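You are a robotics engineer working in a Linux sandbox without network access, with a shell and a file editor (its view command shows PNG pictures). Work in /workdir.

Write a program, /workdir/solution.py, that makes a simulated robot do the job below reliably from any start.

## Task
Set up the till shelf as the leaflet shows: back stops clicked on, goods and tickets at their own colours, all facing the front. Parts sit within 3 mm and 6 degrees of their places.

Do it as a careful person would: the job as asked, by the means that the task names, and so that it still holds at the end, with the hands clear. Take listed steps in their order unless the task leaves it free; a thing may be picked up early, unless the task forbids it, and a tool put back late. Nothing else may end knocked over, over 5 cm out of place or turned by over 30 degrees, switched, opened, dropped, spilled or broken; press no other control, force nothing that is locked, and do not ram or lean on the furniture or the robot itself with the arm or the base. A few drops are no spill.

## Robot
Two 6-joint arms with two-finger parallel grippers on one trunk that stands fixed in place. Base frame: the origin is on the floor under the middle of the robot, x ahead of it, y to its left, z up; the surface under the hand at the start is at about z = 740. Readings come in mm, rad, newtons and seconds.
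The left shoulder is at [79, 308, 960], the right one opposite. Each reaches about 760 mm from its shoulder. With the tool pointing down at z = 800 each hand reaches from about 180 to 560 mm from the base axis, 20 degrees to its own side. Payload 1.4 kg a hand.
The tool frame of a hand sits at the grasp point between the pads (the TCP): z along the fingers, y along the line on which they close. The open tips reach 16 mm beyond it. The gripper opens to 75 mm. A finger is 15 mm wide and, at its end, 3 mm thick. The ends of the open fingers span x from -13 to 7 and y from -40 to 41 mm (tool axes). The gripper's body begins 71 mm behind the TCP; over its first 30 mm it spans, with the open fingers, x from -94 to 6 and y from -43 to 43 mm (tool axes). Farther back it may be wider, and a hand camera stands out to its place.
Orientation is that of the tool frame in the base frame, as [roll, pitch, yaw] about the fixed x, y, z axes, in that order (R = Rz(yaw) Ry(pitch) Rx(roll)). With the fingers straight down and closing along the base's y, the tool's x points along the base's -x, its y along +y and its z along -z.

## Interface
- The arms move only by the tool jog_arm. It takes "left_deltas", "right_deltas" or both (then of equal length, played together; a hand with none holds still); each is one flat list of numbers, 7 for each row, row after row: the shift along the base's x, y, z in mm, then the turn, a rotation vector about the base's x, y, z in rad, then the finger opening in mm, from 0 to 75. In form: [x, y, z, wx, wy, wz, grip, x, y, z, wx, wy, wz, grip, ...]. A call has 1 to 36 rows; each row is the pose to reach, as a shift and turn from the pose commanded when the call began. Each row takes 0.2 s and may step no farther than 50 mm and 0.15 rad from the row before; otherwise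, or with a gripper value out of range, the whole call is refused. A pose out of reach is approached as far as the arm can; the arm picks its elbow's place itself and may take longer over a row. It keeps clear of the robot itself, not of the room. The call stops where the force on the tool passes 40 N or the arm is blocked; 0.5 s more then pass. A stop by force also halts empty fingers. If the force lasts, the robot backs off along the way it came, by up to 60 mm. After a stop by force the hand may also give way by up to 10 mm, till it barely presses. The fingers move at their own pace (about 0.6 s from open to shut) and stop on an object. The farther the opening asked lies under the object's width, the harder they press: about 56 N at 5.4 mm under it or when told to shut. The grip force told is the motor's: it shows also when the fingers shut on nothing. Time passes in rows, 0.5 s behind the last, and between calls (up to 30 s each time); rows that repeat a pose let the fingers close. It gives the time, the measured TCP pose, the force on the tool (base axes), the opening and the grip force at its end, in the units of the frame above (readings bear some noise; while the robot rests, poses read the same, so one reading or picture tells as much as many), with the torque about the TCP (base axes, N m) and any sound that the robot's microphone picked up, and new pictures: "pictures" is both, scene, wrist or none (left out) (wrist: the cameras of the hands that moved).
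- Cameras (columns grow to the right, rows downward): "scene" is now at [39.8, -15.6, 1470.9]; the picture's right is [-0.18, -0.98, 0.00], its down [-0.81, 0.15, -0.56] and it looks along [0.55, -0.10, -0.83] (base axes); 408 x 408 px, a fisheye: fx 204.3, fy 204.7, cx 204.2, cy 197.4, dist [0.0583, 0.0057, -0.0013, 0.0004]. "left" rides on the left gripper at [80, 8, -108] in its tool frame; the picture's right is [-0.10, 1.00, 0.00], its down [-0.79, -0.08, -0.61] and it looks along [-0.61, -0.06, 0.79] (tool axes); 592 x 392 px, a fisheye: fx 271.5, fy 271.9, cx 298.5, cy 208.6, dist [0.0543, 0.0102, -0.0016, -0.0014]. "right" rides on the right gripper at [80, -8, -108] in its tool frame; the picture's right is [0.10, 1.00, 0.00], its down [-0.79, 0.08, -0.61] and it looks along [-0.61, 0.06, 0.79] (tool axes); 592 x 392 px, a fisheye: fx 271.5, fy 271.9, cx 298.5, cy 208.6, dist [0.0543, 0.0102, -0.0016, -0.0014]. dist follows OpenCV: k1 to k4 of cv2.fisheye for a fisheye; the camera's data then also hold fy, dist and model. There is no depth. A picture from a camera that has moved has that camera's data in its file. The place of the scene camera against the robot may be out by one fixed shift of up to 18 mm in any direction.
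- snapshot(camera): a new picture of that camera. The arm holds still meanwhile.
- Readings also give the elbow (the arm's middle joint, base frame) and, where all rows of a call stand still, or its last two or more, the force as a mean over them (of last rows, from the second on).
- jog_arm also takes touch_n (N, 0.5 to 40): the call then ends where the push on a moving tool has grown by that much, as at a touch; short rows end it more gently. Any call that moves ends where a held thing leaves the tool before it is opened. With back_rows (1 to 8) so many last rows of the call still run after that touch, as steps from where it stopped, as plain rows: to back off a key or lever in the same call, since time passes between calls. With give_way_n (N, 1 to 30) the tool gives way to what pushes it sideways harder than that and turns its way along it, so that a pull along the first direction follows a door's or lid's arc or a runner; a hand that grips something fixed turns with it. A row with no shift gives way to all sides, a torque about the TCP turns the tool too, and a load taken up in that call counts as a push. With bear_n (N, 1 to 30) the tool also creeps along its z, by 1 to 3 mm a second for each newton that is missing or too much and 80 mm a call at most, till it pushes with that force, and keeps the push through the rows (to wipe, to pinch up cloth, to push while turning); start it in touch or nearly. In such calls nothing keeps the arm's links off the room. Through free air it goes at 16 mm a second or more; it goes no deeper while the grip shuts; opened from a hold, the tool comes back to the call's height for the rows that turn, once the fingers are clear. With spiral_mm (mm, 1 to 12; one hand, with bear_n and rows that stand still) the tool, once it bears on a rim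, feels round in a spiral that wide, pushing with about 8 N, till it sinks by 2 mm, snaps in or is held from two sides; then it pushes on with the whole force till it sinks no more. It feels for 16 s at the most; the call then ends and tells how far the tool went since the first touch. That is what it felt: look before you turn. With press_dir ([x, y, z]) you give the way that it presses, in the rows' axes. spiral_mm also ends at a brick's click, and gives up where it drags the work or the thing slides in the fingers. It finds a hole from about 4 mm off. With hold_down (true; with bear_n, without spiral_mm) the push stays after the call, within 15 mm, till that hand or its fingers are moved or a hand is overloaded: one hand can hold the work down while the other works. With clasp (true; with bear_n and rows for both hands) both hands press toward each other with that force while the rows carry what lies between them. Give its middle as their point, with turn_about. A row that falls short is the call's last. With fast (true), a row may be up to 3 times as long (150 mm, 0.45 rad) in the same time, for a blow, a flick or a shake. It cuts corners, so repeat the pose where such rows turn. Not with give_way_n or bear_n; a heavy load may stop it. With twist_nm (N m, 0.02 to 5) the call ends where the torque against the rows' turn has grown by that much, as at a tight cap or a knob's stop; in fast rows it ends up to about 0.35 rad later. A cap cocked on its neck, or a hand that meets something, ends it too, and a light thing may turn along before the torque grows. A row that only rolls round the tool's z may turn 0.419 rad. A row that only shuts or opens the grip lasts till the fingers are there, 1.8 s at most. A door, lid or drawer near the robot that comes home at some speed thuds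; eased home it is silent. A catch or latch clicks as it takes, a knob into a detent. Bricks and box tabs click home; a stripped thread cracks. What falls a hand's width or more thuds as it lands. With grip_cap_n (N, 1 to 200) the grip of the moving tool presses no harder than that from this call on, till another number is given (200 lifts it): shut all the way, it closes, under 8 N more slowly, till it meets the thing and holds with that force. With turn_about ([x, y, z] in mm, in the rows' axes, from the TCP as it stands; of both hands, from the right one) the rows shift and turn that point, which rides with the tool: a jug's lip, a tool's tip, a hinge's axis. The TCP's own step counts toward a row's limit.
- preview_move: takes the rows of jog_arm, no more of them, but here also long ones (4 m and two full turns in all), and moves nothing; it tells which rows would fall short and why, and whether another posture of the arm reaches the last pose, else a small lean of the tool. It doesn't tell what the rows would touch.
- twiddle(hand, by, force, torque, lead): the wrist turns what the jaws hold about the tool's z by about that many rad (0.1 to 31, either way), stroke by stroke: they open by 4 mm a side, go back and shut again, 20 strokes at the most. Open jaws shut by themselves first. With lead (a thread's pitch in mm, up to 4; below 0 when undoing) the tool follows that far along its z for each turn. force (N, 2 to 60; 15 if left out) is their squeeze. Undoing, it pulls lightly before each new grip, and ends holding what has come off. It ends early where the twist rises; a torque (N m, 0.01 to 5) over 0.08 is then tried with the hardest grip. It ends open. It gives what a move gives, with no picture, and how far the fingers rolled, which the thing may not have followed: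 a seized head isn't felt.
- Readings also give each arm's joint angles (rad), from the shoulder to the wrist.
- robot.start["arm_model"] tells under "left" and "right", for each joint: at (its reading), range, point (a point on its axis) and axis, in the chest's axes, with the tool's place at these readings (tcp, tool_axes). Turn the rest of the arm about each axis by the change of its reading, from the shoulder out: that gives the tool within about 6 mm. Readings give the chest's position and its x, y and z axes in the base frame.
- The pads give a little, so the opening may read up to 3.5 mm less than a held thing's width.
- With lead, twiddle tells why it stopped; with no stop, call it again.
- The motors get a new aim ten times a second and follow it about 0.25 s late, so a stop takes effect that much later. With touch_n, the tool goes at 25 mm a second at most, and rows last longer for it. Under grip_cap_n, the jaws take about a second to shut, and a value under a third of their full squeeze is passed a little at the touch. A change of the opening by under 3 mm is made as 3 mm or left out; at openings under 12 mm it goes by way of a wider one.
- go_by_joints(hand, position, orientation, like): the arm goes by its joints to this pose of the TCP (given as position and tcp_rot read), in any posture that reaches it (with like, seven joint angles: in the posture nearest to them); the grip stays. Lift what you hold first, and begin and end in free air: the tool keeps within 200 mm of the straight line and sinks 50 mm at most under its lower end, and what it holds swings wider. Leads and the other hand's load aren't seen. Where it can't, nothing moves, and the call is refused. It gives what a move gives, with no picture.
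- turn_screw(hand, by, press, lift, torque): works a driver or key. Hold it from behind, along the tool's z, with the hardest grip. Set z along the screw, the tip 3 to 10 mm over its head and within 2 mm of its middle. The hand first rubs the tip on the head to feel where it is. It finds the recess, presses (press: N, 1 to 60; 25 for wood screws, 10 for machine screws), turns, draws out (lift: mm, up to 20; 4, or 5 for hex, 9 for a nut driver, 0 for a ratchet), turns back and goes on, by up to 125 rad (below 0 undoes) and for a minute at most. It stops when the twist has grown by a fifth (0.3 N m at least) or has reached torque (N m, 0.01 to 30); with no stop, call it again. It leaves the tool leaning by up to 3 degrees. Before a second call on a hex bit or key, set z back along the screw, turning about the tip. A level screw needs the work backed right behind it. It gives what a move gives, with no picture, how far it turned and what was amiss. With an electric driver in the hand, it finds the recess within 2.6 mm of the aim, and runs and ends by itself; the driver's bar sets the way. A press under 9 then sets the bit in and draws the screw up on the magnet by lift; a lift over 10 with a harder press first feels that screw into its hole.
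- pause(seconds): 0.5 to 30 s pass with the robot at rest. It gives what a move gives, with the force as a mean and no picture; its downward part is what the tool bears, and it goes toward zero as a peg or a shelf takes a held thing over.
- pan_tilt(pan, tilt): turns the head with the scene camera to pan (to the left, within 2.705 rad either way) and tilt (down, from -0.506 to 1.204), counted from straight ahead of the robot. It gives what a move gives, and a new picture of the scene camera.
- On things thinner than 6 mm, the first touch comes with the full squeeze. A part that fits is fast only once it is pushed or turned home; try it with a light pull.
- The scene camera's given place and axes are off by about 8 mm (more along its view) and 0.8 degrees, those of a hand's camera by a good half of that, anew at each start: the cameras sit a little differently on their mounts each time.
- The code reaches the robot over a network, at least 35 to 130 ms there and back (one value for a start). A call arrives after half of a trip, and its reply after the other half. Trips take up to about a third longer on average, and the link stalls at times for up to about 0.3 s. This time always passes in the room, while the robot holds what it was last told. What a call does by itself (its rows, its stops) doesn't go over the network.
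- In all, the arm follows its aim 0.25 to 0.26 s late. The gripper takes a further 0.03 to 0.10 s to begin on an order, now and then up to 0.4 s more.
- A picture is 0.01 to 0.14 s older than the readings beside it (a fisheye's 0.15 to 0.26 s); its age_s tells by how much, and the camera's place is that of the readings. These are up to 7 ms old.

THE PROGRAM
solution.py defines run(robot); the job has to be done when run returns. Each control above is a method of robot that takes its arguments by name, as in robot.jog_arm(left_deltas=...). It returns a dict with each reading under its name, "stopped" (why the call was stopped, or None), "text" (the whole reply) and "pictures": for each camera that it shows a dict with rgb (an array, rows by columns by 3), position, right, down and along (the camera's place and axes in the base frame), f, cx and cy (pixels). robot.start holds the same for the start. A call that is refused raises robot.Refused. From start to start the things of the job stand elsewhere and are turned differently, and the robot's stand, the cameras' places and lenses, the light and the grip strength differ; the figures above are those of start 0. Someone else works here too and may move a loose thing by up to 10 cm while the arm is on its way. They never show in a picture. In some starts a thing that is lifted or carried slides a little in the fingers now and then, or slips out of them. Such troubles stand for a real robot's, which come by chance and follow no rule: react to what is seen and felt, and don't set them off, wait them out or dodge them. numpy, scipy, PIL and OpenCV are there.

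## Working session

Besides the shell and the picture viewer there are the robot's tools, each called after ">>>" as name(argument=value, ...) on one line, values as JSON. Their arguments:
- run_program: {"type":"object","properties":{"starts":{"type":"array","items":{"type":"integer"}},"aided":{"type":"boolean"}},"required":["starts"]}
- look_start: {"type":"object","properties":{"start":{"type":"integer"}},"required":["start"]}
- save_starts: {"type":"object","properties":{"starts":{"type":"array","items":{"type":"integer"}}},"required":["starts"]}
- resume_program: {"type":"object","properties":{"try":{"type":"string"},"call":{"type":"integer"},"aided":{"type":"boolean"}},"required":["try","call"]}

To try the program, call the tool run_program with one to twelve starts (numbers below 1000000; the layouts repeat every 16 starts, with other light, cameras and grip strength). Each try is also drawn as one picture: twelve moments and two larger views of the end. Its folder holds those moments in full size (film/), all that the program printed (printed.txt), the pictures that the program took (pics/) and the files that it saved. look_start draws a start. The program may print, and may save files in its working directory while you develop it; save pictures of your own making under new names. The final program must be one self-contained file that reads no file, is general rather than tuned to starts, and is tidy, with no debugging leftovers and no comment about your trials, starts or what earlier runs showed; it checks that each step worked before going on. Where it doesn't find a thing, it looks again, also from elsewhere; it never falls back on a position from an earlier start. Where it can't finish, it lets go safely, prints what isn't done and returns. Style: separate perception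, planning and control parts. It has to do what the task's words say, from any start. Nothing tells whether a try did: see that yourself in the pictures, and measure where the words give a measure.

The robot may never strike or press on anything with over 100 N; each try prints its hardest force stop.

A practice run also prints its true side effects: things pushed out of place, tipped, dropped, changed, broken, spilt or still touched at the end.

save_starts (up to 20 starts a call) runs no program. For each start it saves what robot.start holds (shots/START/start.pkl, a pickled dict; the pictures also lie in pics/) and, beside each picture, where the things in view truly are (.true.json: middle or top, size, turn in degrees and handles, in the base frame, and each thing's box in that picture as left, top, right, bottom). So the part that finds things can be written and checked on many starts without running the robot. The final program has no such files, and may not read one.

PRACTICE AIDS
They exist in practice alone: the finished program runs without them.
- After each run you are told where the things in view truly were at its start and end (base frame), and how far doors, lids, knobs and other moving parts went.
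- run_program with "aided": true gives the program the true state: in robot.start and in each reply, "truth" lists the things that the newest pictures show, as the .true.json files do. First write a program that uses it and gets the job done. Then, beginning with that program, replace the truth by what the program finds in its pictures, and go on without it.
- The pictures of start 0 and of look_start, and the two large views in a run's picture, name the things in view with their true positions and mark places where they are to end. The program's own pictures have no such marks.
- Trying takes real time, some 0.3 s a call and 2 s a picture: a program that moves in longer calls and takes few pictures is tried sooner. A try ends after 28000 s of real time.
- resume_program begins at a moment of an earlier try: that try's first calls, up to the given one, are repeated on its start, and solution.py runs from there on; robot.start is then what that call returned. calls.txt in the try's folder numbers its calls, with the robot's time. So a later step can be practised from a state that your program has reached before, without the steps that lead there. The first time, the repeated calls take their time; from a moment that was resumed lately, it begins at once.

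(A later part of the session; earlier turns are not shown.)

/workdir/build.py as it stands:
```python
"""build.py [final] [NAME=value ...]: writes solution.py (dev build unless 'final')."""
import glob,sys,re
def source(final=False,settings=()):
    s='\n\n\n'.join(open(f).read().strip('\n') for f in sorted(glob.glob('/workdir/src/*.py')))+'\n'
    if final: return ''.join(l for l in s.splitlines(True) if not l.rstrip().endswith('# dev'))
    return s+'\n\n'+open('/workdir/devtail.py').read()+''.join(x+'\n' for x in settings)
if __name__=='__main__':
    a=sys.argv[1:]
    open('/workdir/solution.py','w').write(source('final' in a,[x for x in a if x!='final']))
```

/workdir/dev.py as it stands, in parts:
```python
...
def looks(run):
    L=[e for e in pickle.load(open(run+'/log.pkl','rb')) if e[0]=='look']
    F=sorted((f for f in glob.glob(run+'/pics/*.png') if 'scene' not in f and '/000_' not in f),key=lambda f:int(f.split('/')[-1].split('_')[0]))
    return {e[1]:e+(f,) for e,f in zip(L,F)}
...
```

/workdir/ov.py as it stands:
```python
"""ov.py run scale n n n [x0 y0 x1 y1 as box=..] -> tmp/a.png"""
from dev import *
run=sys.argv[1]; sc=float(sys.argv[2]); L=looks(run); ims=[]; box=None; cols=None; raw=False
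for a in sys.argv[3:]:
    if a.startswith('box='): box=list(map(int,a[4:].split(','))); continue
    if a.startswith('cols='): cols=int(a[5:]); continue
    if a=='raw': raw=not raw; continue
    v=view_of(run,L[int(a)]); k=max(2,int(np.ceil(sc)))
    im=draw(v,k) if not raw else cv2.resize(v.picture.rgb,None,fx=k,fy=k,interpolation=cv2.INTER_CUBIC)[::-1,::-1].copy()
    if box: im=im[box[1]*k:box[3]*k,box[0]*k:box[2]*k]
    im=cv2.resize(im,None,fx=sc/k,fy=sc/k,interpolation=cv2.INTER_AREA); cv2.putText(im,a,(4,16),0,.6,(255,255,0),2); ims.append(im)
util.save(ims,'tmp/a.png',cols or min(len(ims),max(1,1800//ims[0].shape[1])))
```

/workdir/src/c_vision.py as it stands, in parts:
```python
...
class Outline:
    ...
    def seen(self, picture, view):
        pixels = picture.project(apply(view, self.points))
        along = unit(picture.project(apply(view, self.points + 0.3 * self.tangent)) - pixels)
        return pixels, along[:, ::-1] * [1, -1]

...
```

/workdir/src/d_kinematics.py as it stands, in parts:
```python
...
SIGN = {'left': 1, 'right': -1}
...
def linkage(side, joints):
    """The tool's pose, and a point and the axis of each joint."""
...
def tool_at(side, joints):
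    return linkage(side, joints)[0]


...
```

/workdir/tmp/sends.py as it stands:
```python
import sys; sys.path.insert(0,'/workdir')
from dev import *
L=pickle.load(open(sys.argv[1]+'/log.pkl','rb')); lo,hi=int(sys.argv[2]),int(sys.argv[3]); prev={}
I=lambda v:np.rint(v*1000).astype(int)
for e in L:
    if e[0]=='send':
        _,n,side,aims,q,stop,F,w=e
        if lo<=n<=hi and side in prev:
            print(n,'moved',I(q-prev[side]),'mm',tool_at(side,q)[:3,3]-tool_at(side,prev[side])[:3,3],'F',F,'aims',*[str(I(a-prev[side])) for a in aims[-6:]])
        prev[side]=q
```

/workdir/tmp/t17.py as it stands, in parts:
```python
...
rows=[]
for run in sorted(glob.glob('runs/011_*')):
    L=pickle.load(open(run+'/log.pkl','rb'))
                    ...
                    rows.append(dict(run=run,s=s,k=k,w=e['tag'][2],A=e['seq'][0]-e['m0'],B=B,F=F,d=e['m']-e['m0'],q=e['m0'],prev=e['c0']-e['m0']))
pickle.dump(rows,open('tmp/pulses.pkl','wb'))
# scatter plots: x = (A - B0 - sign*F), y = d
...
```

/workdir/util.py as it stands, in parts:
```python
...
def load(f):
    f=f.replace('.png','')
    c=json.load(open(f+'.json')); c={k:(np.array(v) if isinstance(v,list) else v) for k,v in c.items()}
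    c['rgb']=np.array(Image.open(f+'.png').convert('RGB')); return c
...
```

View /workdir/tmp/a.png

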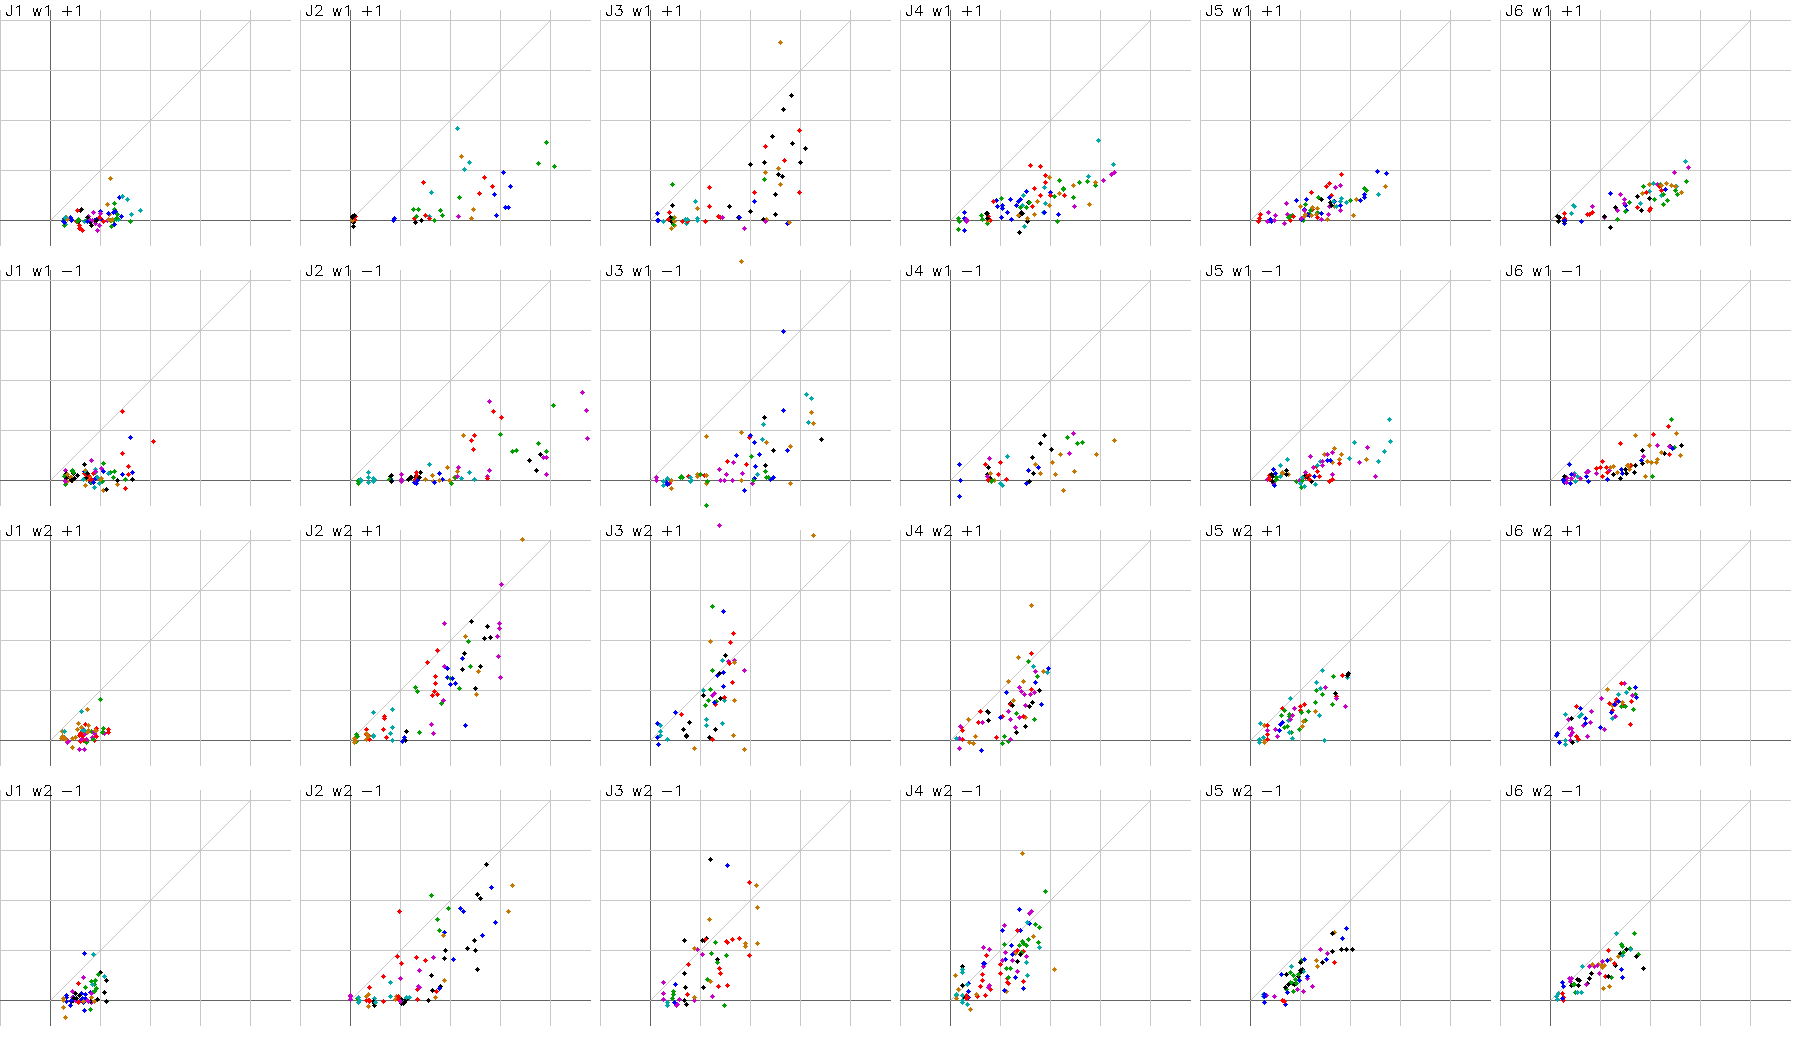

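```bash
cd /workdir && cat > tmp/t18.py <<'E'
import sys; sys.path.insert(0,'/workdir')
from dev import *
from scipy.optimize import least_squares
rows=pickle.load(open('tmp/pulses.pkl','rb'))
arms=sorted({(r['run'],r['s']) for r in rows})
def lever(s,q,j):
    T,P,A=linkage(s,q); c=np.array([np.cos(q[0]),np.sin(q[0]),0])
    hand=(P[5]+T[:3,3])/2
    return np.array([(P[2]-P[j])@c if j<2 else 0,(P[3]-P[j])@c if j<3 else 0,(hand-P[j])@c])
# sliding
for j in (1,2,3):
    X=[];Y=[];seen=set()
    for r in rows:
        key=(r['run'],r['s'],r['k'])
        if key in seen: continue
        seen.add(key); X.append(np.r_[1,lever(r['s'],r['q'],j)]); Y.append([r['F'][j]*1000,r['B'][j]*1000])
    X=np.array(X);Y=np.array(Y)
    for cols in ([0,1,2,3],[0,3],[0]):
        c=np.linalg.lstsq(X[:,cols],Y,rcond=None)[0]; print('slide J%d'%(j+1),cols,np.round(c.T,4).tolist(),'rms',(X[:,cols]@c-Y).std(0))
for j in range(6):
  for w in (1,2):
    R=[r for r in rows if r['w']==w and abs(r['A'][j]-r['B'][j])>1e-4]
    A=np.array([r['A'][j] for r in R])*1000; d=np.array([r['d'][j] for r in R])*1000; sg=np.sign(A-np.array([r['B'][j] for r in R])*1000)
    lv=np.array([lever(r['s'],r['q'],j)[2] if j in(1,2,3) else 0 for r in R]); lv0=lv.mean(); ai=np.array([arms.index((r['run'],r['s'])) for r in R])
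    def pred(p,arm=True):
        thr=np.where(sg>0,p[0]+p[2]*(lv-lv0)/100,p[1]+p[3]*(lv-lv0)/100)*(1+p[6:][ai]*arm)
        return sg*np.where(sg>0,p[4],p[5])*np.logaddexp(0,(sg*A-thr)/1.5)*1.5
    f=least_squares(lambda p:np.r_[pred(p)-d,p[6:]*10,p[2:4]*.2],np.r_[np.median(abs(A))*.7,np.median(abs(A))*.7,0,0,.5,.5,np.zeros(6)],loss='soft_l1',f_scale=3)
    p=f.x; big=np.abs(pred(p))>2
    print('J%d w%d n%d lv0 %.0f thr %+.1f %+.1f per100 %.1f %.1f gain %.2f %.2f'%(j+1,w,len(R),lv0,*p[:6]),'arm',np.round(p[6:]*100).astype(int),'rms %.1f big %.1f'%((pred(p)-d).std(),(pred(p)-d)[big].std() if big.any() else 0))
E
python tmp/t18.py; sed -n 1,200p runs/010_start0/log.txt | cut -c1-170 | head -120
```

```text
slide J2 [0, 1, 2, 3] [[19.2737, 0.0779, -0.0367, 0.0201], [-67.0601, -0.2858, 0.2585, 0.0051]] rms [1.6 2.1]
slide J2 [0, 3] [[1.5728, 0.0509], [3.2413, -0.0153]] rms [1.9 2.3]
slide J2 [0] [[23.7964], [-3.449]] rms [4.8 2.6]
slide J3 [0, 1, 2, 3] [[73.3159, 0.0, -0.2538, 0.0217], [-41.3427, 0.0, 0.1949, -0.0305]] rms [1.9 3.1]
slide J3 [0, 3] [[9.7926, 0.0217], [7.4342, -0.0306]] rms [2.0 3.2]
slide J3 [0] [[16.6811], [-2.2532]] rms [2.1 3.3]
slide J4 [0, 1, 2, 3] [[12.254, 0.0, 0.0, 0.0449], [-1.629, 0.0, 0.0, 0.0057]] rms [2.0 2.0]
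slide J4 [0, 3] [[12.254, 0.0449], [-1.629, 0.0057]] rms [2.0 2.0]
slide J4 [0] [[15.2535], [-1.2485]] rms [2.4 2.0]
J1 w1 n159 lv0 0 thr +19.3 +34.6 per100 -0.0 -0.0 gain 0.69 4101.14 arm [ -5 -12  21   4  -3  -8] rms 1.3 big 0.4
J1 w2 n117 lv0 0 thr +9.4 +13.0 per100 -0.0 -0.0 gain 0.29 0.86 arm [-13 -17  19   8  -5   1] rms 1.7 big 2.9
J2 w1 n129 lv0 428 thr +32.7 +45.6 per100 8.0 10.7 gain 0.36 0.46 arm [ -2 -11  -6   5  10   6] rms 2.7 big 4.0
J2 w2 n162 lv0 432 thr +27.4 +38.0 per100 5.9 8.4 gain 1.00 1.28 arm [ 3 -6 -1  4  3 -1] rms 3.7 big 4.7
J3 w1 n144 lv0 319 thr +34.4 +32.5 per100 0.6 3.3 gain 1.28 0.48 arm [ 17   3   1  -3  -7 -16] rms 4.6 big 6.5
J3 w2 n111 lv0 313 thr +18.2 +22.8 per100 5.2 2.8 gain 1.04 0.89 arm [ -9  10  12   3  -8 -15] rms 4.7 big 5.1
J4 w1 n132 lv0 64 thr +20.7 +23.7 per100 8.3 9.0 gain 0.37 0.35 arm [  6  -1  -2 -12  10   2] rms 2.1 big 2.2
J4 w2 n156 lv0 63 thr +17.7 +17.4 per100 1.6 3.6 gain 0.78 0.76 arm [ 10   6  -4 -14   1  -4] rms 3.4 big 3.7
J5 w1 n153 lv0 0 thr +20.8 +22.1 per100 -0.0 -0.0 gain 0.33 0.40 arm [ 11   6  -5 -22   8  -9] rms 1.4 big 1.7
J5 w2 n117 lv0 0 thr +16.2 +16.3 per100 0.0 -0.0 gain 0.65 0.62 arm [ 15   4  -7 -16   6  -7] rms 1.9 big 2.1
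J6 w1 n144 lv0 0 thr +20.6 +21.8 per100 0.0 -0.0 gain 0.39 0.41 arm [-11   8  -8  13   7 -17] rms 1.5 big 1.8
J6 w2 n120 lv0 0 thr +15.1 +14.5 per100 0.0 -0.0 gain 0.60 0.63 arm [-20  19  -7   6   9 -29] rms 1.9 big 2.0
   5    5.9 survey [530.6 -43.1] -0.5 [('divider', 532, 114), ('divider', 533, 160), ('blue ticket', 458, 233), ('green ticket', 518, 232), ('pink ticket', 578, 231), ('g
   5    5.9 PLAN divider [532.0 114.0 748.0] yaw -1 -> right divider [530.0 -78.0] left tilt 40 yaw 0 cost 6.9
   5    5.9 route left [[434, 28, 965]]
   6   12.1 follow l 18 rows, short [  0  14 -14  20  14   3] [-1  1 -1 -1 -1 -1] mm [-0.1  3.2 -3.1] open 75.0
   7   12.1 LOOK l tool [-6.5 13.8 -3.4] [ 2.5  1.8 -2.9]  s:0.88/439 d:0.88/43 d:0.22/12 gt:0.93/32 pt:0.71/43 gb:1.00/30 bb:0.99/76 bb:1.00/27 bs:1.00/36
   7   12.1 PLAN divider [532.0 114.0 748.0] yaw -1 -> right divider [530.0 -78.0] left tilt 40 yaw 0 cost 7.4
   7   12.1 route left [[478, 115, 851]]
   8   16.1 follow l 10 rows, short [  4  -2   6 -11   5   2] [ 1 -1  1 -1  1 -1] mm [1.4 2.5 0.1] open 25.7
   9   16.1 LOOK l tool [-0.1 -0.4  0.4] [-0.0 -0.1 -0.4]  s:0.80/495 d*:0.69/46 d:0.47/54 bt:0.72/90 gt:0.78/76 pt:0.89/55 pb:0.73/22 bb:1.00/76 bs:1.00/35 bs:0.96/67
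   9   16.1 PLAN divider [532.0 114.0 748.0] yaw -1 -> right divider [530.0 -78.0] left tilt 40 yaw 0 cost 7.4
  10   18.8 follow l 5 rows, short [ 1 -4  5 -6 -2 -2] [ 1  1 -1 -1 -1  1] mm [ 0.3 -0.0  1.1] open 25.7
  10   18.8   miss [ 0.2 -0.0  0.5 -0.1 -0.0  0.0]
  12   20.6 grip 0.0 -> 2.0 N 56.1 None
  13   22.3 follow l 3 rows, short [ 0 -4 12  7  1  0] [ 0 -1 -1  1  0  0] mm [-4.6  2.6 -2.5] open 2.0
  13   22.3 route left [[510, 111, 898], [504, -78, 845]]
  14   25.8 follow l 12 rows, short [ 0  8  8  2 11 -3] [-1  1 -1  1  1 -1] mm [-1.3  3.5 -6.6] open 2.0
  15   25.8 LOOK l tool [ 1.4  3.6 -1.1] [ 0.2 -0.1  0.0] grip [-0.1 -0.2  0.1] [-0.1 -0.1  0.3] s:0.84/666 d:0.75/26 gb:0.46/16 gb:0.78/66 pb:0.80/108 bb:0.98/178 bs:0.8
  16   27.9 follow l 2 rows, short [-4 -4 14 -3  3  5] [-1  1 -1 -1  1 -1] mm [-2.9  0.9 -2.2] open 2.0
  16   27.9   miss [-3.7  0.9 -0.8  0.5  0.2 -0.6]
  17   29.1    pulse [ 0  0  0 10 -6  4] -> [ 2 -2  8  3 -7  6]
  17   29.1   miss [-1.3 -0.7 -0.1  0.2 -0.5  0.1]
  18   30.3    pulse [ 0  0  0  0 -4  0] -> [ 0  0 -2  0  0  1]
  18   30.3   miss [-1.7 -0.5 -0.3  0.3 -0.4  0.2]
  19   31.6    pulse [ 0  0  0  3 -4 -4] -> [ 0  0 -2  1 -2 -9]
  19   31.6   miss [-1.8  0.3 -0.5  0.6 -0.4 -0.5]
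  20   32.8    pulse [ 0  0  0  4 -3  5] -> [ 0  0  1  8 -3  5]
  20   32.8   miss [ 0.8 -0.8 -0.2  0.3 -0.9  0.1]
  21   32.8 LOOK l tool [-0.6 -0.6 -1.4] [ 0.1  0.1 -0.1] grip [0.0 0.2 0.0] [ 0.0 -0.0  0.2] s:0.78/802 d:0.65/24 gb:0.17/12 gb:0.88/82 pb:0.42/26 pb:0.77/93 bb:0.94/164
  21   32.8   miss [ 1.2  0.1  0.3  0.2 -1.0 -0.0]
  22   34.6    pulse [ 0  0  0 -4  3  3] -> [ 0  0 -1  0  0  4]
  22   34.6   miss [ 0.9  0.0  0.2  0.1 -1.0  0.3]
  23   34.6 LOOK l tool [ 0.1 -0.1  0.1] [ 0.0 -0.0 -0.0] grip [0.1 0.1 0.0] [ 0.0 -0.0  0.1] s:0.79/792 d:0.73/24 gb:0.50/16 gb:0.89/82 pb:0.62/39 pb:0.76/89 bb:0.95/167
  23   34.6   miss [ 0.7 -0.2  0.1  0.1 -0.9  0.1]
  24   36.5    pulse [ 0 16  0  0  0  0] -> [ 0  6 -4  0  0  0]
  24   36.5 OFF plunged right divider [ 0.6 -1.2 20.8] [-0.0  0.8 -0.1]
  25   36.5 LOOK l tool [ 0.5 -0.2  0.9] [-0.1 -0.1  0.0] grip [ 0.0 -0.1  0.0] [-0.0 -0.0 -0.1] s:0.81/823 d:0.70/23 gb:0.38/21 gb:0.86/83 pb:0.61/38 pb:0.76/92 bb:0.96/
  25   36.5 OFF seen right divider [ 1.2 -1.6 21.8] [-0.2  0.6 -0.1]
  26   38.8 follow l 4 rows, short [  8  19  16 -24 -20  -1] [ 0  1  1 -1  0  0] mm [ -0.2   2.3 -15.2] open 2.0
  29   40.8 LOOK l tool [-0.2  0.2 -0.6] [0.1 0.0 0.0] grip [-0.2 -0.2  0.1] [-0.0 -0.0 -0.1] s:0.76/819 d:0.75/22 gb:0.38/13 gb:0.90/88 pb:0.72/29 pb:0.65/106 bb:0.96/12
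  29   40.8 OFF seated right divider [ 0.8 -4.0 14.4] [ 0.1 -0.4 -0.2]
  31   43.2 grip 18.0 -> 18.0 N 0.0 None
  32   45.2 follow l 5 rows, short [ -3 -10  10   6   2   2] [-1 -1  1  1  1 -1] mm [-2.9  1.1  1.8] open 18.0
  33   45.2 LOOK l tool [ 0.0  0.7 -0.0] [-0.1  0.0  0.1]  s:0.79/541 d:0.24/101 d:0.76/30 pt:0.58/19 gb:0.09/23 gb:0.84/111 pb:0.89/80 bb:0.98/171 bs:0.86/29
  33   45.2 OFF left right divider [ 0.8 -4.0 14.4] [ 0.1 -0.4 -0.2]
  33   45.2 PLAN divider [532.0 159.0 748.0] yaw 0 -> left divider [531.0   6.0] left tilt 25 yaw 0 cost 3.8
  33   45.2 route left [[490, 157, 856]]
  34   48.6 follow l 9 rows, short [ -3 -10  23 -14  -5  -4] [ 1 -1  1 -1 -1  1] mm [-3.5 -1.0 -1.4] open 26.0
  35   48.6 LOOK l tool [-1.0 -2.3  2.6] [-0.5  0.0  0.3]  s:0.86/343 d:0.10/77 d*:0.66/65 bt:0.75/85 gt:0.85/76 pt:0.81/67 bb:1.00/76 bs:1.00/40 bs:0.98/65 bs:0.90/17
  35   48.6 PLAN divider [532.0 159.0 748.0] yaw -0 -> left divider [531.0   6.0] left tilt 25 yaw 0 cost 3.8
  36   51.3 follow l 6 rows, short [  1  -1   7 -10  -6   1] [ 1  1  1 -1 -1  1] mm [-0.1 -0.3 -1.0] open 26.0
  36   51.3   miss [-0.0 -0.1 -0.5 -0.2 -0.0 -0.1]
  38   53.1 grip 0.0 -> 2.0 N 55.7 None
  39   54.8 follow l 3 rows, short [-2 -6  4 15  2 -3] [ 0 -1 -1  1  0  0] mm [-4.1  0.6  0.5] open 2.0
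  39   54.8 route left [[448, 45, 900], [507, 6, 848]]
  40   58.2 follow l 12 rows, short [ -1  11 -11   9  -2  -6] [ 1  1 -1  1 -1  1] mm [-0.9 -0.6 -2.9] open 2.0
  41   58.2 LOOK l tool [ 1.0  0.4 -0.9] [ 0.1 -0.1 -0.3] grip [0.0 0.0 0.1] [ 0.0 -0.1  0.4] s:0.68/556 d:0.06/142 gt:0.82/33 pt:0.77/45 pb:0.66/29 pb:0.78/64 bb:0.98/12
  41   58.2   miss [ 3.7 -5.6 -4.4 -0.0  0.9  0.2]
  42   60.0    pulse [  0  25   0 -14  -8  -6] -> [  0  31  -2 -18 -10  -5]
  42   60.0   miss [-1.1  1.0  0.6  0.1 -0.1  0.1]
  43   61.2    pulse [ 0 -4  0  4  0  0] -> [ 0 -9  5  2  1 -1]
  43   61.2   miss [ 0.8 -0.2 -0.4  0.2  0.0 -0.0]
  44   61.2 LOOK l tool [-0.1  0.4 -0.6] [ 0.0  0.0 -0.0] grip [-0.0 -0.1  0.1] [-0.1 -0.0 -0.0] s:0.72/637 d:0.06/147 gt:0.84/32 pt:0.80/44 pb:0.64/22 pb:0.72/48 bb:0.97
  44   61.2   miss [ 0.9 -0.4 -0.3  0.2  0.0  0.2]
  45   63.1    pulse [ 0 19  0  0  0  0] -> [ 0  3  2 -2  0  1]
  45   63.1 OFF plunged left divider [ 0.5 -0.8 21.8] [-0.2  0.1 -0.2]
  46   63.1 LOOK l tool [-0.1  0.4 -0.1] [0.0 0.0 0.1] grip [-0.1  0.1  0.1] [ 0.1 -0.0  0.1] s:0.69/602 d:0.06/145 gt:0.84/31 pt:0.78/45 pb:0.75/24 pb:0.79/43 bb:0.95/11
  46   63.1 OFF seen left divider [ 0.4 -0.3 21.7] [-0.1  0.1 -0.0]
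  47   65.5 follow l 4 rows, short [ 0  2  4 -6 -2  0] [ 0  1  1 -1  0  0] mm [-0.3 -0.4 -1.9] open 2.0
  50   67.5 LOOK l tool [ 0.4 -0.6  0.1] [-0.0 -0.1 -0.1] grip [-0.2 -0.0  0.1] [-0.1  0.0  0.0] s:0.63/622 d:0.01/142 gt:0.85/26 pt:0.83/46 pb:0.77/26 pb:0.84/19 bb:0.94
  50   67.5 OFF seated left divider [ 0.9 -0.4  6.9] [-0.1  0.2 -0.0]
  52   70.0 grip 18.0 -> 18.0 N 0.0 None
  53   72.0 follow l 5 rows, short [-4 -2 -9 13  2  3] [-1 -1 -1  1  1 -1] mm [-1.6 -1.0  2.8] open 18.0
  54   72.0 LOOK l tool [-0.4  0.8 -0.3] [0.1 0.1 0.2]  s:0.70/573 d:0.12/118 d:0.57/60 gt:0.88/42 pt:0.77/43 gb:0.92/12 gb:1.00/21 pb:0.54/34 pb:0.74/81 bb:0.97/155 bs:0
  54   72.0 OFF left left divider [ 0.9 -0.1  6.7] [-0.5 -0.1  0.1]
  54   72.0 route left [[117, 514, 1029]]
  55   77.5 follow l 19 rows, short [ 8 12  6  1 -7  5] [ 1 -1  1  1 -1  1] mm [-0.9 -0.4 -3.4] open 18.0
```

```bash
cd /workdir && cat > tmp/t19.py <<'E'
import sys; sys.path.insert(0,'/workdir')
from dev import *
from scipy.optimize import least_squares
np.set_printoptions(precision=2)
rows=[]
for run in sorted(glob.glob('runs/011_*')):
    L=pickle.load(open(run+'/log.pkl','rb'))
    for s in SIGN:
        last=np.zeros(6); age=np.zeros(6); prevA=np.zeros(6)
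        for e in L:
            if e['side']!=s: continue
            d=(e['m']-e['m0'])*1000
            if e['tag'][0]=='pulse':
                A=(e['seq'][0]-e['seq'][-1])*1000
                rows.append(dict(arm=(run,s),s=s,w=e['tag'][2],A=(e['seq'][0]-e['m0'])*1000,on=np.sign(np.round(A,3)),d=d,q=e['m0'],last=last.copy(),age=age.copy(),prevA=prevA.copy(),k=e['tag'][1]))
                prevA=np.sign(np.round(A,3))
            mv=(np.abs(d)>2.5)|(e['tag'][0]!='pulse'); last=np.where(mv,np.sign(d),last); age=np.where(mv,0,age+1)
arms=sorted({r['arm'] for r in rows})
def lever(s,q,j):
    T,P,A=linkage(s,q); c=np.array([np.cos(q[0]),np.sin(q[0]),0]); return ((P[5]+T[:3,3])/2-P[j])@c
for j in range(6):
    R=[r for r in rows if r['on'][j]!=0]
    g=lambda k:np.array([r[k] for r in R])
    sg=g('on')[:,j]; A=g('A')[:,j]; d=g('d')[:,j]; w=g('w'); ai=np.array([arms.index(r['arm']) for r in R])
    lv=np.array([lever(r['s'],r['q'],j) if j in(1,2,3) else 0 for r in R]); lv=(lv-lv.mean())/100
    feats={'sg':sg,'lv':lv,'lv*sg':lv*sg,'w1':(w==1)*1.,'same':g('last')[:,j]*sg,'age':np.minimum(g('age')[:,j],3),'prevA':g('prevA')[:,j]*sg}
    for i in range(6):
        if i!=j: feats['d%d'%(i+1)]=g('d')[:,i]*sg/10
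    X=np.array(list(feats.values())).T; n=X.shape[1]
    def pred(p):
        thr=p[0]*(1+p[3:9][ai])+X@p[9:]
        return sg*np.where(w==1,p[1],p[2])*np.logaddexp(0,(sg*A-thr)/1.5)*1.5
    f=least_squares(lambda p:np.r_[pred(p)-d,p[3:9]*10,p[9:]*.3],np.r_[np.median(abs(A))*.7,.5,.8,np.zeros(6+n)])
    p=f.x; res=pred(p)-d; sd=np.sqrt(np.diag(np.linalg.inv(f.jac.T@f.jac)))*res.std()
    print('J%d thr %.1f gains %.2f %.2f rms %.2f'%(j+1,*p[:3],res.std()),' '.join('%s:%.1f(%.1f)'%(k,v,s) for k,v,s in zip(feats,p[9:],sd[9:]) if abs(v)>2*s))
E
python tmp/t19.py
```

```text
J1 thr 12.4 gains 1.45 0.60 rms 1.47 w1:8.8(1.2) d5:2.1(0.9) d6:-2.6(0.8)
J2 thr 33.5 gains 0.36 1.10 rms 3.03 sg:-4.4(0.3) lv:6.7(0.4) lv*sg:-0.9(0.4) w1:4.3(1.9) prevA:1.4(0.4) d3:2.4(0.4) d4:-1.0(0.4) d6:1.8(0.7)
J3 thr 21.3 gains 0.76 1.04 rms 4.58 sg:-3.1(0.4) lv:3.9(1.2) w1:10.8(2.0) d2:1.7(0.6)
J4 thr 17.5 gains 0.33 0.78 rms 2.62 lv:3.3(0.9) d2:-1.7(0.3) d3:2.1(0.5) d6:1.9(0.7)
J5 thr 16.5 gains 0.36 0.62 rms 1.55 w1:4.9(1.0) d1:6.5(1.2)
J6 thr 14.5 gains 0.42 0.61 rms 1.55 w1:7.5(1.1) d1:-7.3(1.2) d2:0.8(0.4)
```

```bash
cd /workdir && python tmp/sends.py runs/010_start0 20 52 | cut -c1-260; python ov.py runs/010_start0 3 box=130,60,470,330 cols=2 44 46 raw 46 50
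```

```text
20 moved [ 0  0  1  8 -3  5] mm [-1.7  0.9 -0.9] F [0.2, -0.2, 0.0] aims [  3  -6 -10  23 -24  19] [  3  -6 -10  23 -24  19] [  3  -6 -10   2   2   9]
22 moved [ 0  0 -1  0  0  4] mm [ 0.3 -0.0  0.3] F [1.4, -0.5, 0.4] aims [  3  -6 -10 -23  23  16] [  3  -6 -10 -23  23  16] [  3  -6 -10  -6   9   7]
24 moved [ 0  6 -4  0  0  0] mm [ 0.2 -0.4 -1.9] F [-4.4, 3.9, -0.2] aims [  3  42 -10  -3   5   4] [  3  42 -10  -3   5   4] [  3  10 -10  -3   6   4]
26 moved [ -8   5  28 -45  20   1] mm [ 0.2 -2.4 -7.6] F [-5.1, 1.7, 3.8] aims [  3  29  16 -33   5   4] [  3  35  29 -52   5   4] [  3  42  39 -70   5   4] [  3  48  49 -85   5   4] [  3  48  49 -85   5   4] [  3  19  34 -71   5   4]
27 moved [-1  0 -3  6 -3 -1] mm [-0.9 -0.4  0.2] F [3.9, -4.5, 1.8] aims [  0  49  22  58 -38   0] [  0  49  22  58 -38   0] [ 3 -4 -9  0  4  4]
28 moved [0 0 0 0 0 0] mm [-0.0 -0.1  0.1] F [2.5, -3.4, 0.9] aims [ 3 -4 -9  0  4  4]
30 moved [ 0 -1  2 -1  0  0] mm [0.0 0.3 0.2] F [2.4, -3.1, -0.6] aims [ 3 -4 -9  0  4  4]
32 moved [ -34 -135   38  108   17  -39] mm [-25.0  -0.7  54.0] F [2.5, -3.2, 0.8] aims [-20 -88  34  52  24 -29] [ -30 -124   46   80   29  -38] [ -39 -157   53  111   33  -47] [ -44 -174   54  129   36  -52] [ -44 -174   54  129   36  -52] [ -35 -149   39  1
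34 moved [ 472 -362  646 -167 -314  364] mm [ 14.3 242.6 -23.9] F [2.4, -0.7, 0.6] aims [ 362 -310  511 -151 -254  287] [ 422 -357  596 -174 -295  332] [ 460 -387  650 -189 -321  362] [ 477 -401  674 -195 -332  374] [ 477 -401  674 -195 -332  374] [ 472 -376  
36 moved [  24  144   31 -182  -20   30] mm [ 15.6   4.3 -62.9] F [0.4, 0.8, -0.2] aims [  20   93   37 -117  -27   30] [  25  123   43 -156  -32   36] [  30  153   46 -192  -37   42] [  32  169   47 -209  -40   45] [  32  169   47 -209  -40   45] [  29  140  
37 moved [0 0 0 0 0 0] mm [0.2 0.1 0.3] F [-0.9, -0.4, 0.2] aims [ 3 -4 -9  0  4  4]
39 moved [  2 -48 -45  81   0   7] mm [ 3.7  0.1 29.9] F [2.6, -1.5, -0.8] aims [  3 -47 -34  39   6   8] [  3 -73 -53  84   6   8] [  3 -86 -65 109   6   8] [  3 -86 -65 109   6   8] [  3 -59 -51  93   6   8]
40 moved [-281  280 -602  371   94 -262] mm [  -4.1 -155.2   23.4] F [-3.5, 2.5, -1.4] aims [-281  108 -400  365  112 -260] [-278  215 -523  380   80 -257] [-276  284 -603  390   79 -255] [-275  315 -638  395   79 -254] [-275  315 -638  395   79 -254] [-279  2
42 moved [  0  31  -2 -18 -10  -5] mm [  0.1  -2.2 -14.9] F [2.0, -3.6, -0.5] aims [  3  53 -10 -45 -33 -21] [  3  53 -10 -45 -33 -21] [  3  20 -10 -16  -3  -2]
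43 moved [ 0 -9  5  2  1 -1] mm [-0.6  0.3  3.2] F [1.2, -0.6, -0.3] aims [  3 -42 -10  21   5   4] [  3 -42 -10  21   5   4] [  3 -10 -10   2   5   4]
45 moved [ 0  3  2 -2  0  1] mm [-0.3 -0.0 -2.0] F [-0.6, -0.3, 0.2] aims [  3  45 -10  -2   5   4] [  3  45 -10  -2   5   4] [  3  13 -10  -2   5   4]
47 moved [  0  21  45 -65   2   0] mm [  0.6   0.1 -20.9] F [0.0, -1.0, 0.6] aims [  3  32  21 -37   5   4] [  3  37  34 -56   5   4] [  3  44  46 -74   5   4] [  3  49  57 -91   5   4] [  3  49  57 -91   5   4] [  3  17  39 -73   5   4]
48 moved [ 0 -3 -5  9  0  0] mm [-0.3  0.2  2.4] F [-5.8, 4.0, -0.4] aims [  0  47  20  43 -25   0] [  0  47  20  43 -25   0] [ 3 -4 -9  0  4  4]
49 moved [  0   1 -15  17   0   0] mm [ 0.3 -0.1  3.4] F [-3.5, 1.6, -0.2] aims [ 3 -4 -9  0  4  4]
51 moved [ 0  0 -1  1  0  0] mm [0.1 0.0 0.4] F [-3.8, 1.4, -1.8] aims [ 3 -4 -9  0  4  4]
```

View /workdir/tmp/a.png

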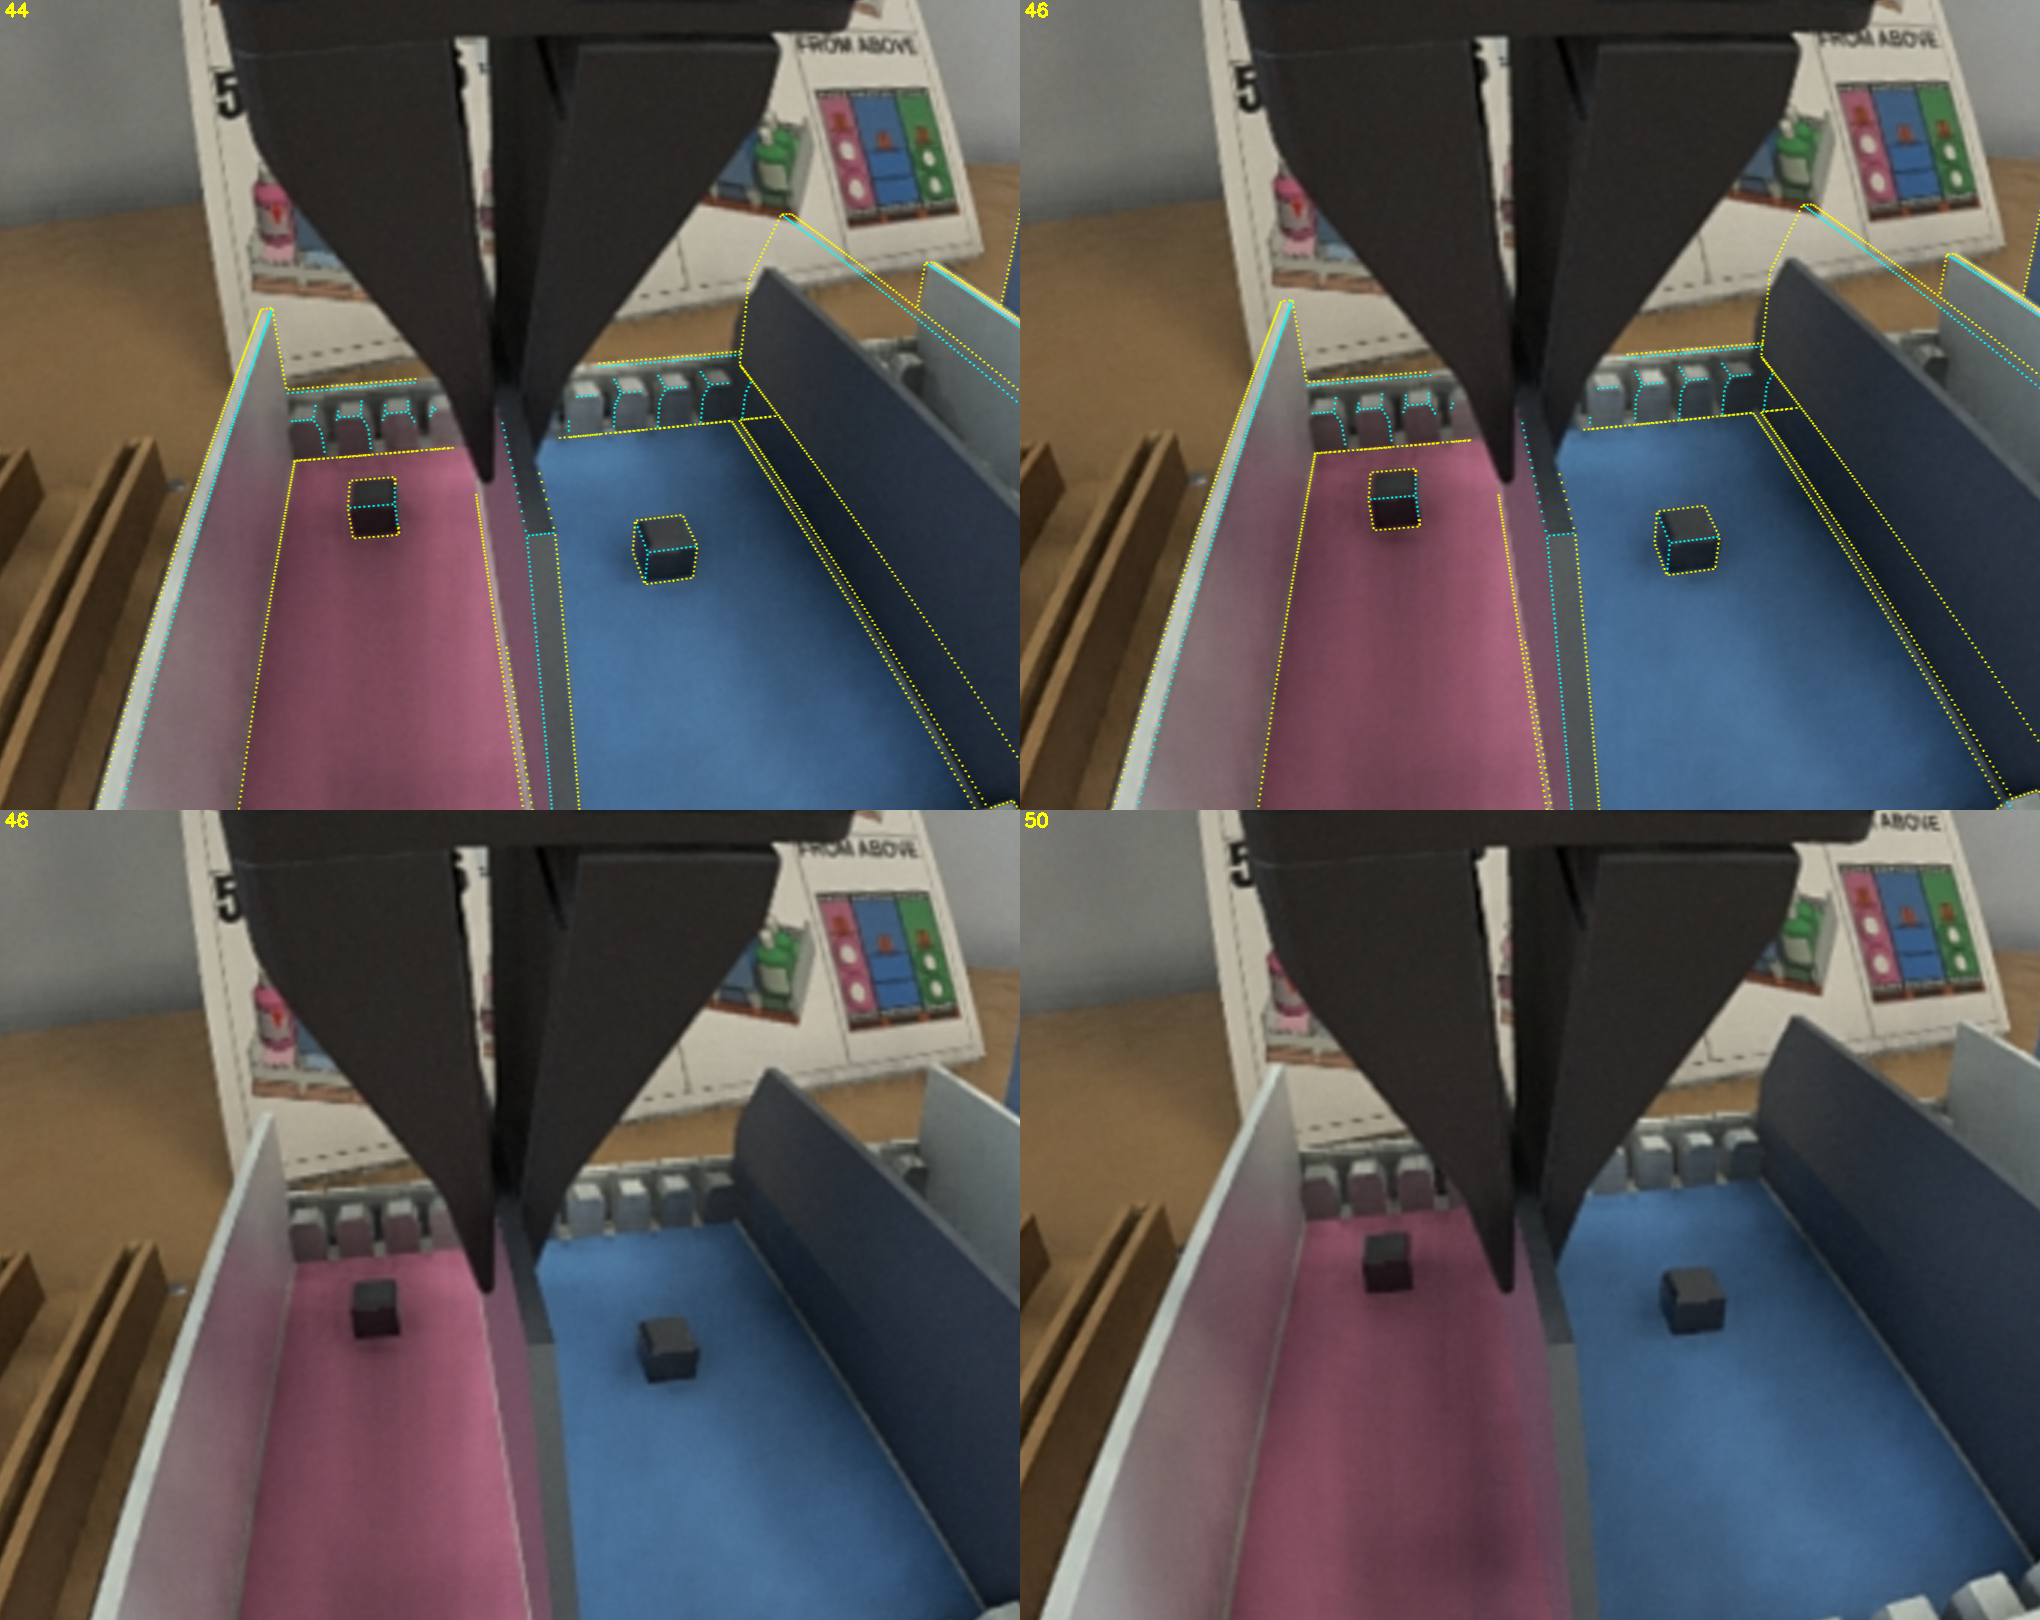

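```bash
cd /workdir && sed -n 46,53p runs/010_start0/calls.txt | cut -c1-400; ls runs/010_start0; python - <<'E'
import pickle,numpy as np
np.set_printoptions(precision=0,suppress=True,linewidth=200)
from dev import *
L=pickle.load(open('runs/010_start0/log.pkl','rb'))
q0=None
for e in L:
    if e[0]=='send' and 45<=e[1]<=53:
        if q0 is None: q0=e[4]; print(q0)
        print(e[1],'q',(e[4]-q0)*1000,'z',tool_at(e[2],e[4])[:3,3],e[6]); print((e[3]-q0)*1000)
E
```

```text
46 63.2 s snapshot
47 65.5 s jog_arm
48 66.7 s jog_arm
49 67.5 s jog_arm
50 67.7 s snapshot
51 69.0 s jog_arm
52 70.0 s jog_arm
53 72.0 s jog_arm
calls.txt
film
film.png
log.pkl
log.txt
pics
printed.txt
solution.py
[-0.6  1.0  1.0  0.8  0.2 -0.6]
45 q [0.0 0.0 0.0 0.0 0.0 0.0] z [516.3  -9.2 841.2] [-0.6, -0.3, 0.2]
[[  3.3  41.4 -11.5   0.7   5.0   3.0]
 [  3.3  41.4 -11.5   0.7   5.0   3.0]
 [  3.3  10.2 -11.5   0.8   5.0   3.0]]
47 q [  0.4  21.0  44.6 -65.3   1.5  -0.4] z [516.9  -9.1 820.3] [0.0, -1.0, 0.6]
[[  3.0  31.6  20.7 -36.5   4.7   4.0]
 [  3.0  37.1  34.5 -55.7   4.7   4.0]
 [  3.0  43.5  46.4 -74.1   4.7   4.0]
 [  3.0  49.4  57.1 -90.7   4.7   4.0]
 [  3.0  49.4  57.1 -90.7   4.7   4.0]
 [  3.0  17.1  38.8 -73.3   4.7   4.0]]
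48 q [  0.6  18.2  39.9 -56.5   1.2  -0.4] z [516.6  -8.8 822.6] [-5.8, 4.0, -0.4]
[[  0.4  67.8  64.3 -22.6 -23.3  -0.4]
 [  0.4  67.8  64.3 -22.6 -23.3  -0.4]
 [  3.4  17.0  35.6 -65.3   5.5   3.6]]
49 q [  0.7  18.7  24.7 -39.9   1.4  -0.7] z [516.9  -8.9 826.0] [-3.5, 1.6, -0.2]
[[  3.6  14.2  30.9 -56.5   5.2   3.6]]
51 q [  0.8  18.6  23.3 -38.4   1.3  -0.6] z [517.0  -8.9 826.4] [-3.8, 1.4, -1.8]
[[  3.7  14.7  15.7 -39.9   5.4   3.3]]
53 q [-13.8 -92.3   1.7  96.4   4.9 -21.6] z [501.1  -7.3 883.2] [-1.8, 1.2, -0.6]
[[  -7.2  -29.0   14.3   -3.6    5.0  -16.8]
 [ -12.0  -59.3   -5.1   30.0   19.8  -21.5]
 [ -17.0  -87.6  -12.5   66.8   21.5  -26.3]
 [ -22.0 -112.7  -24.9  105.5   23.2  -31.1]
 [ -24.6 -125.0  -33.4  127.0   24.1  -33.7]
 [ -24.6 -125.0  -33.4  127.0   24.1  -33.7]
 [ -15.1  -97.8  -16.1  109.0   11.0  -14.3]]
```

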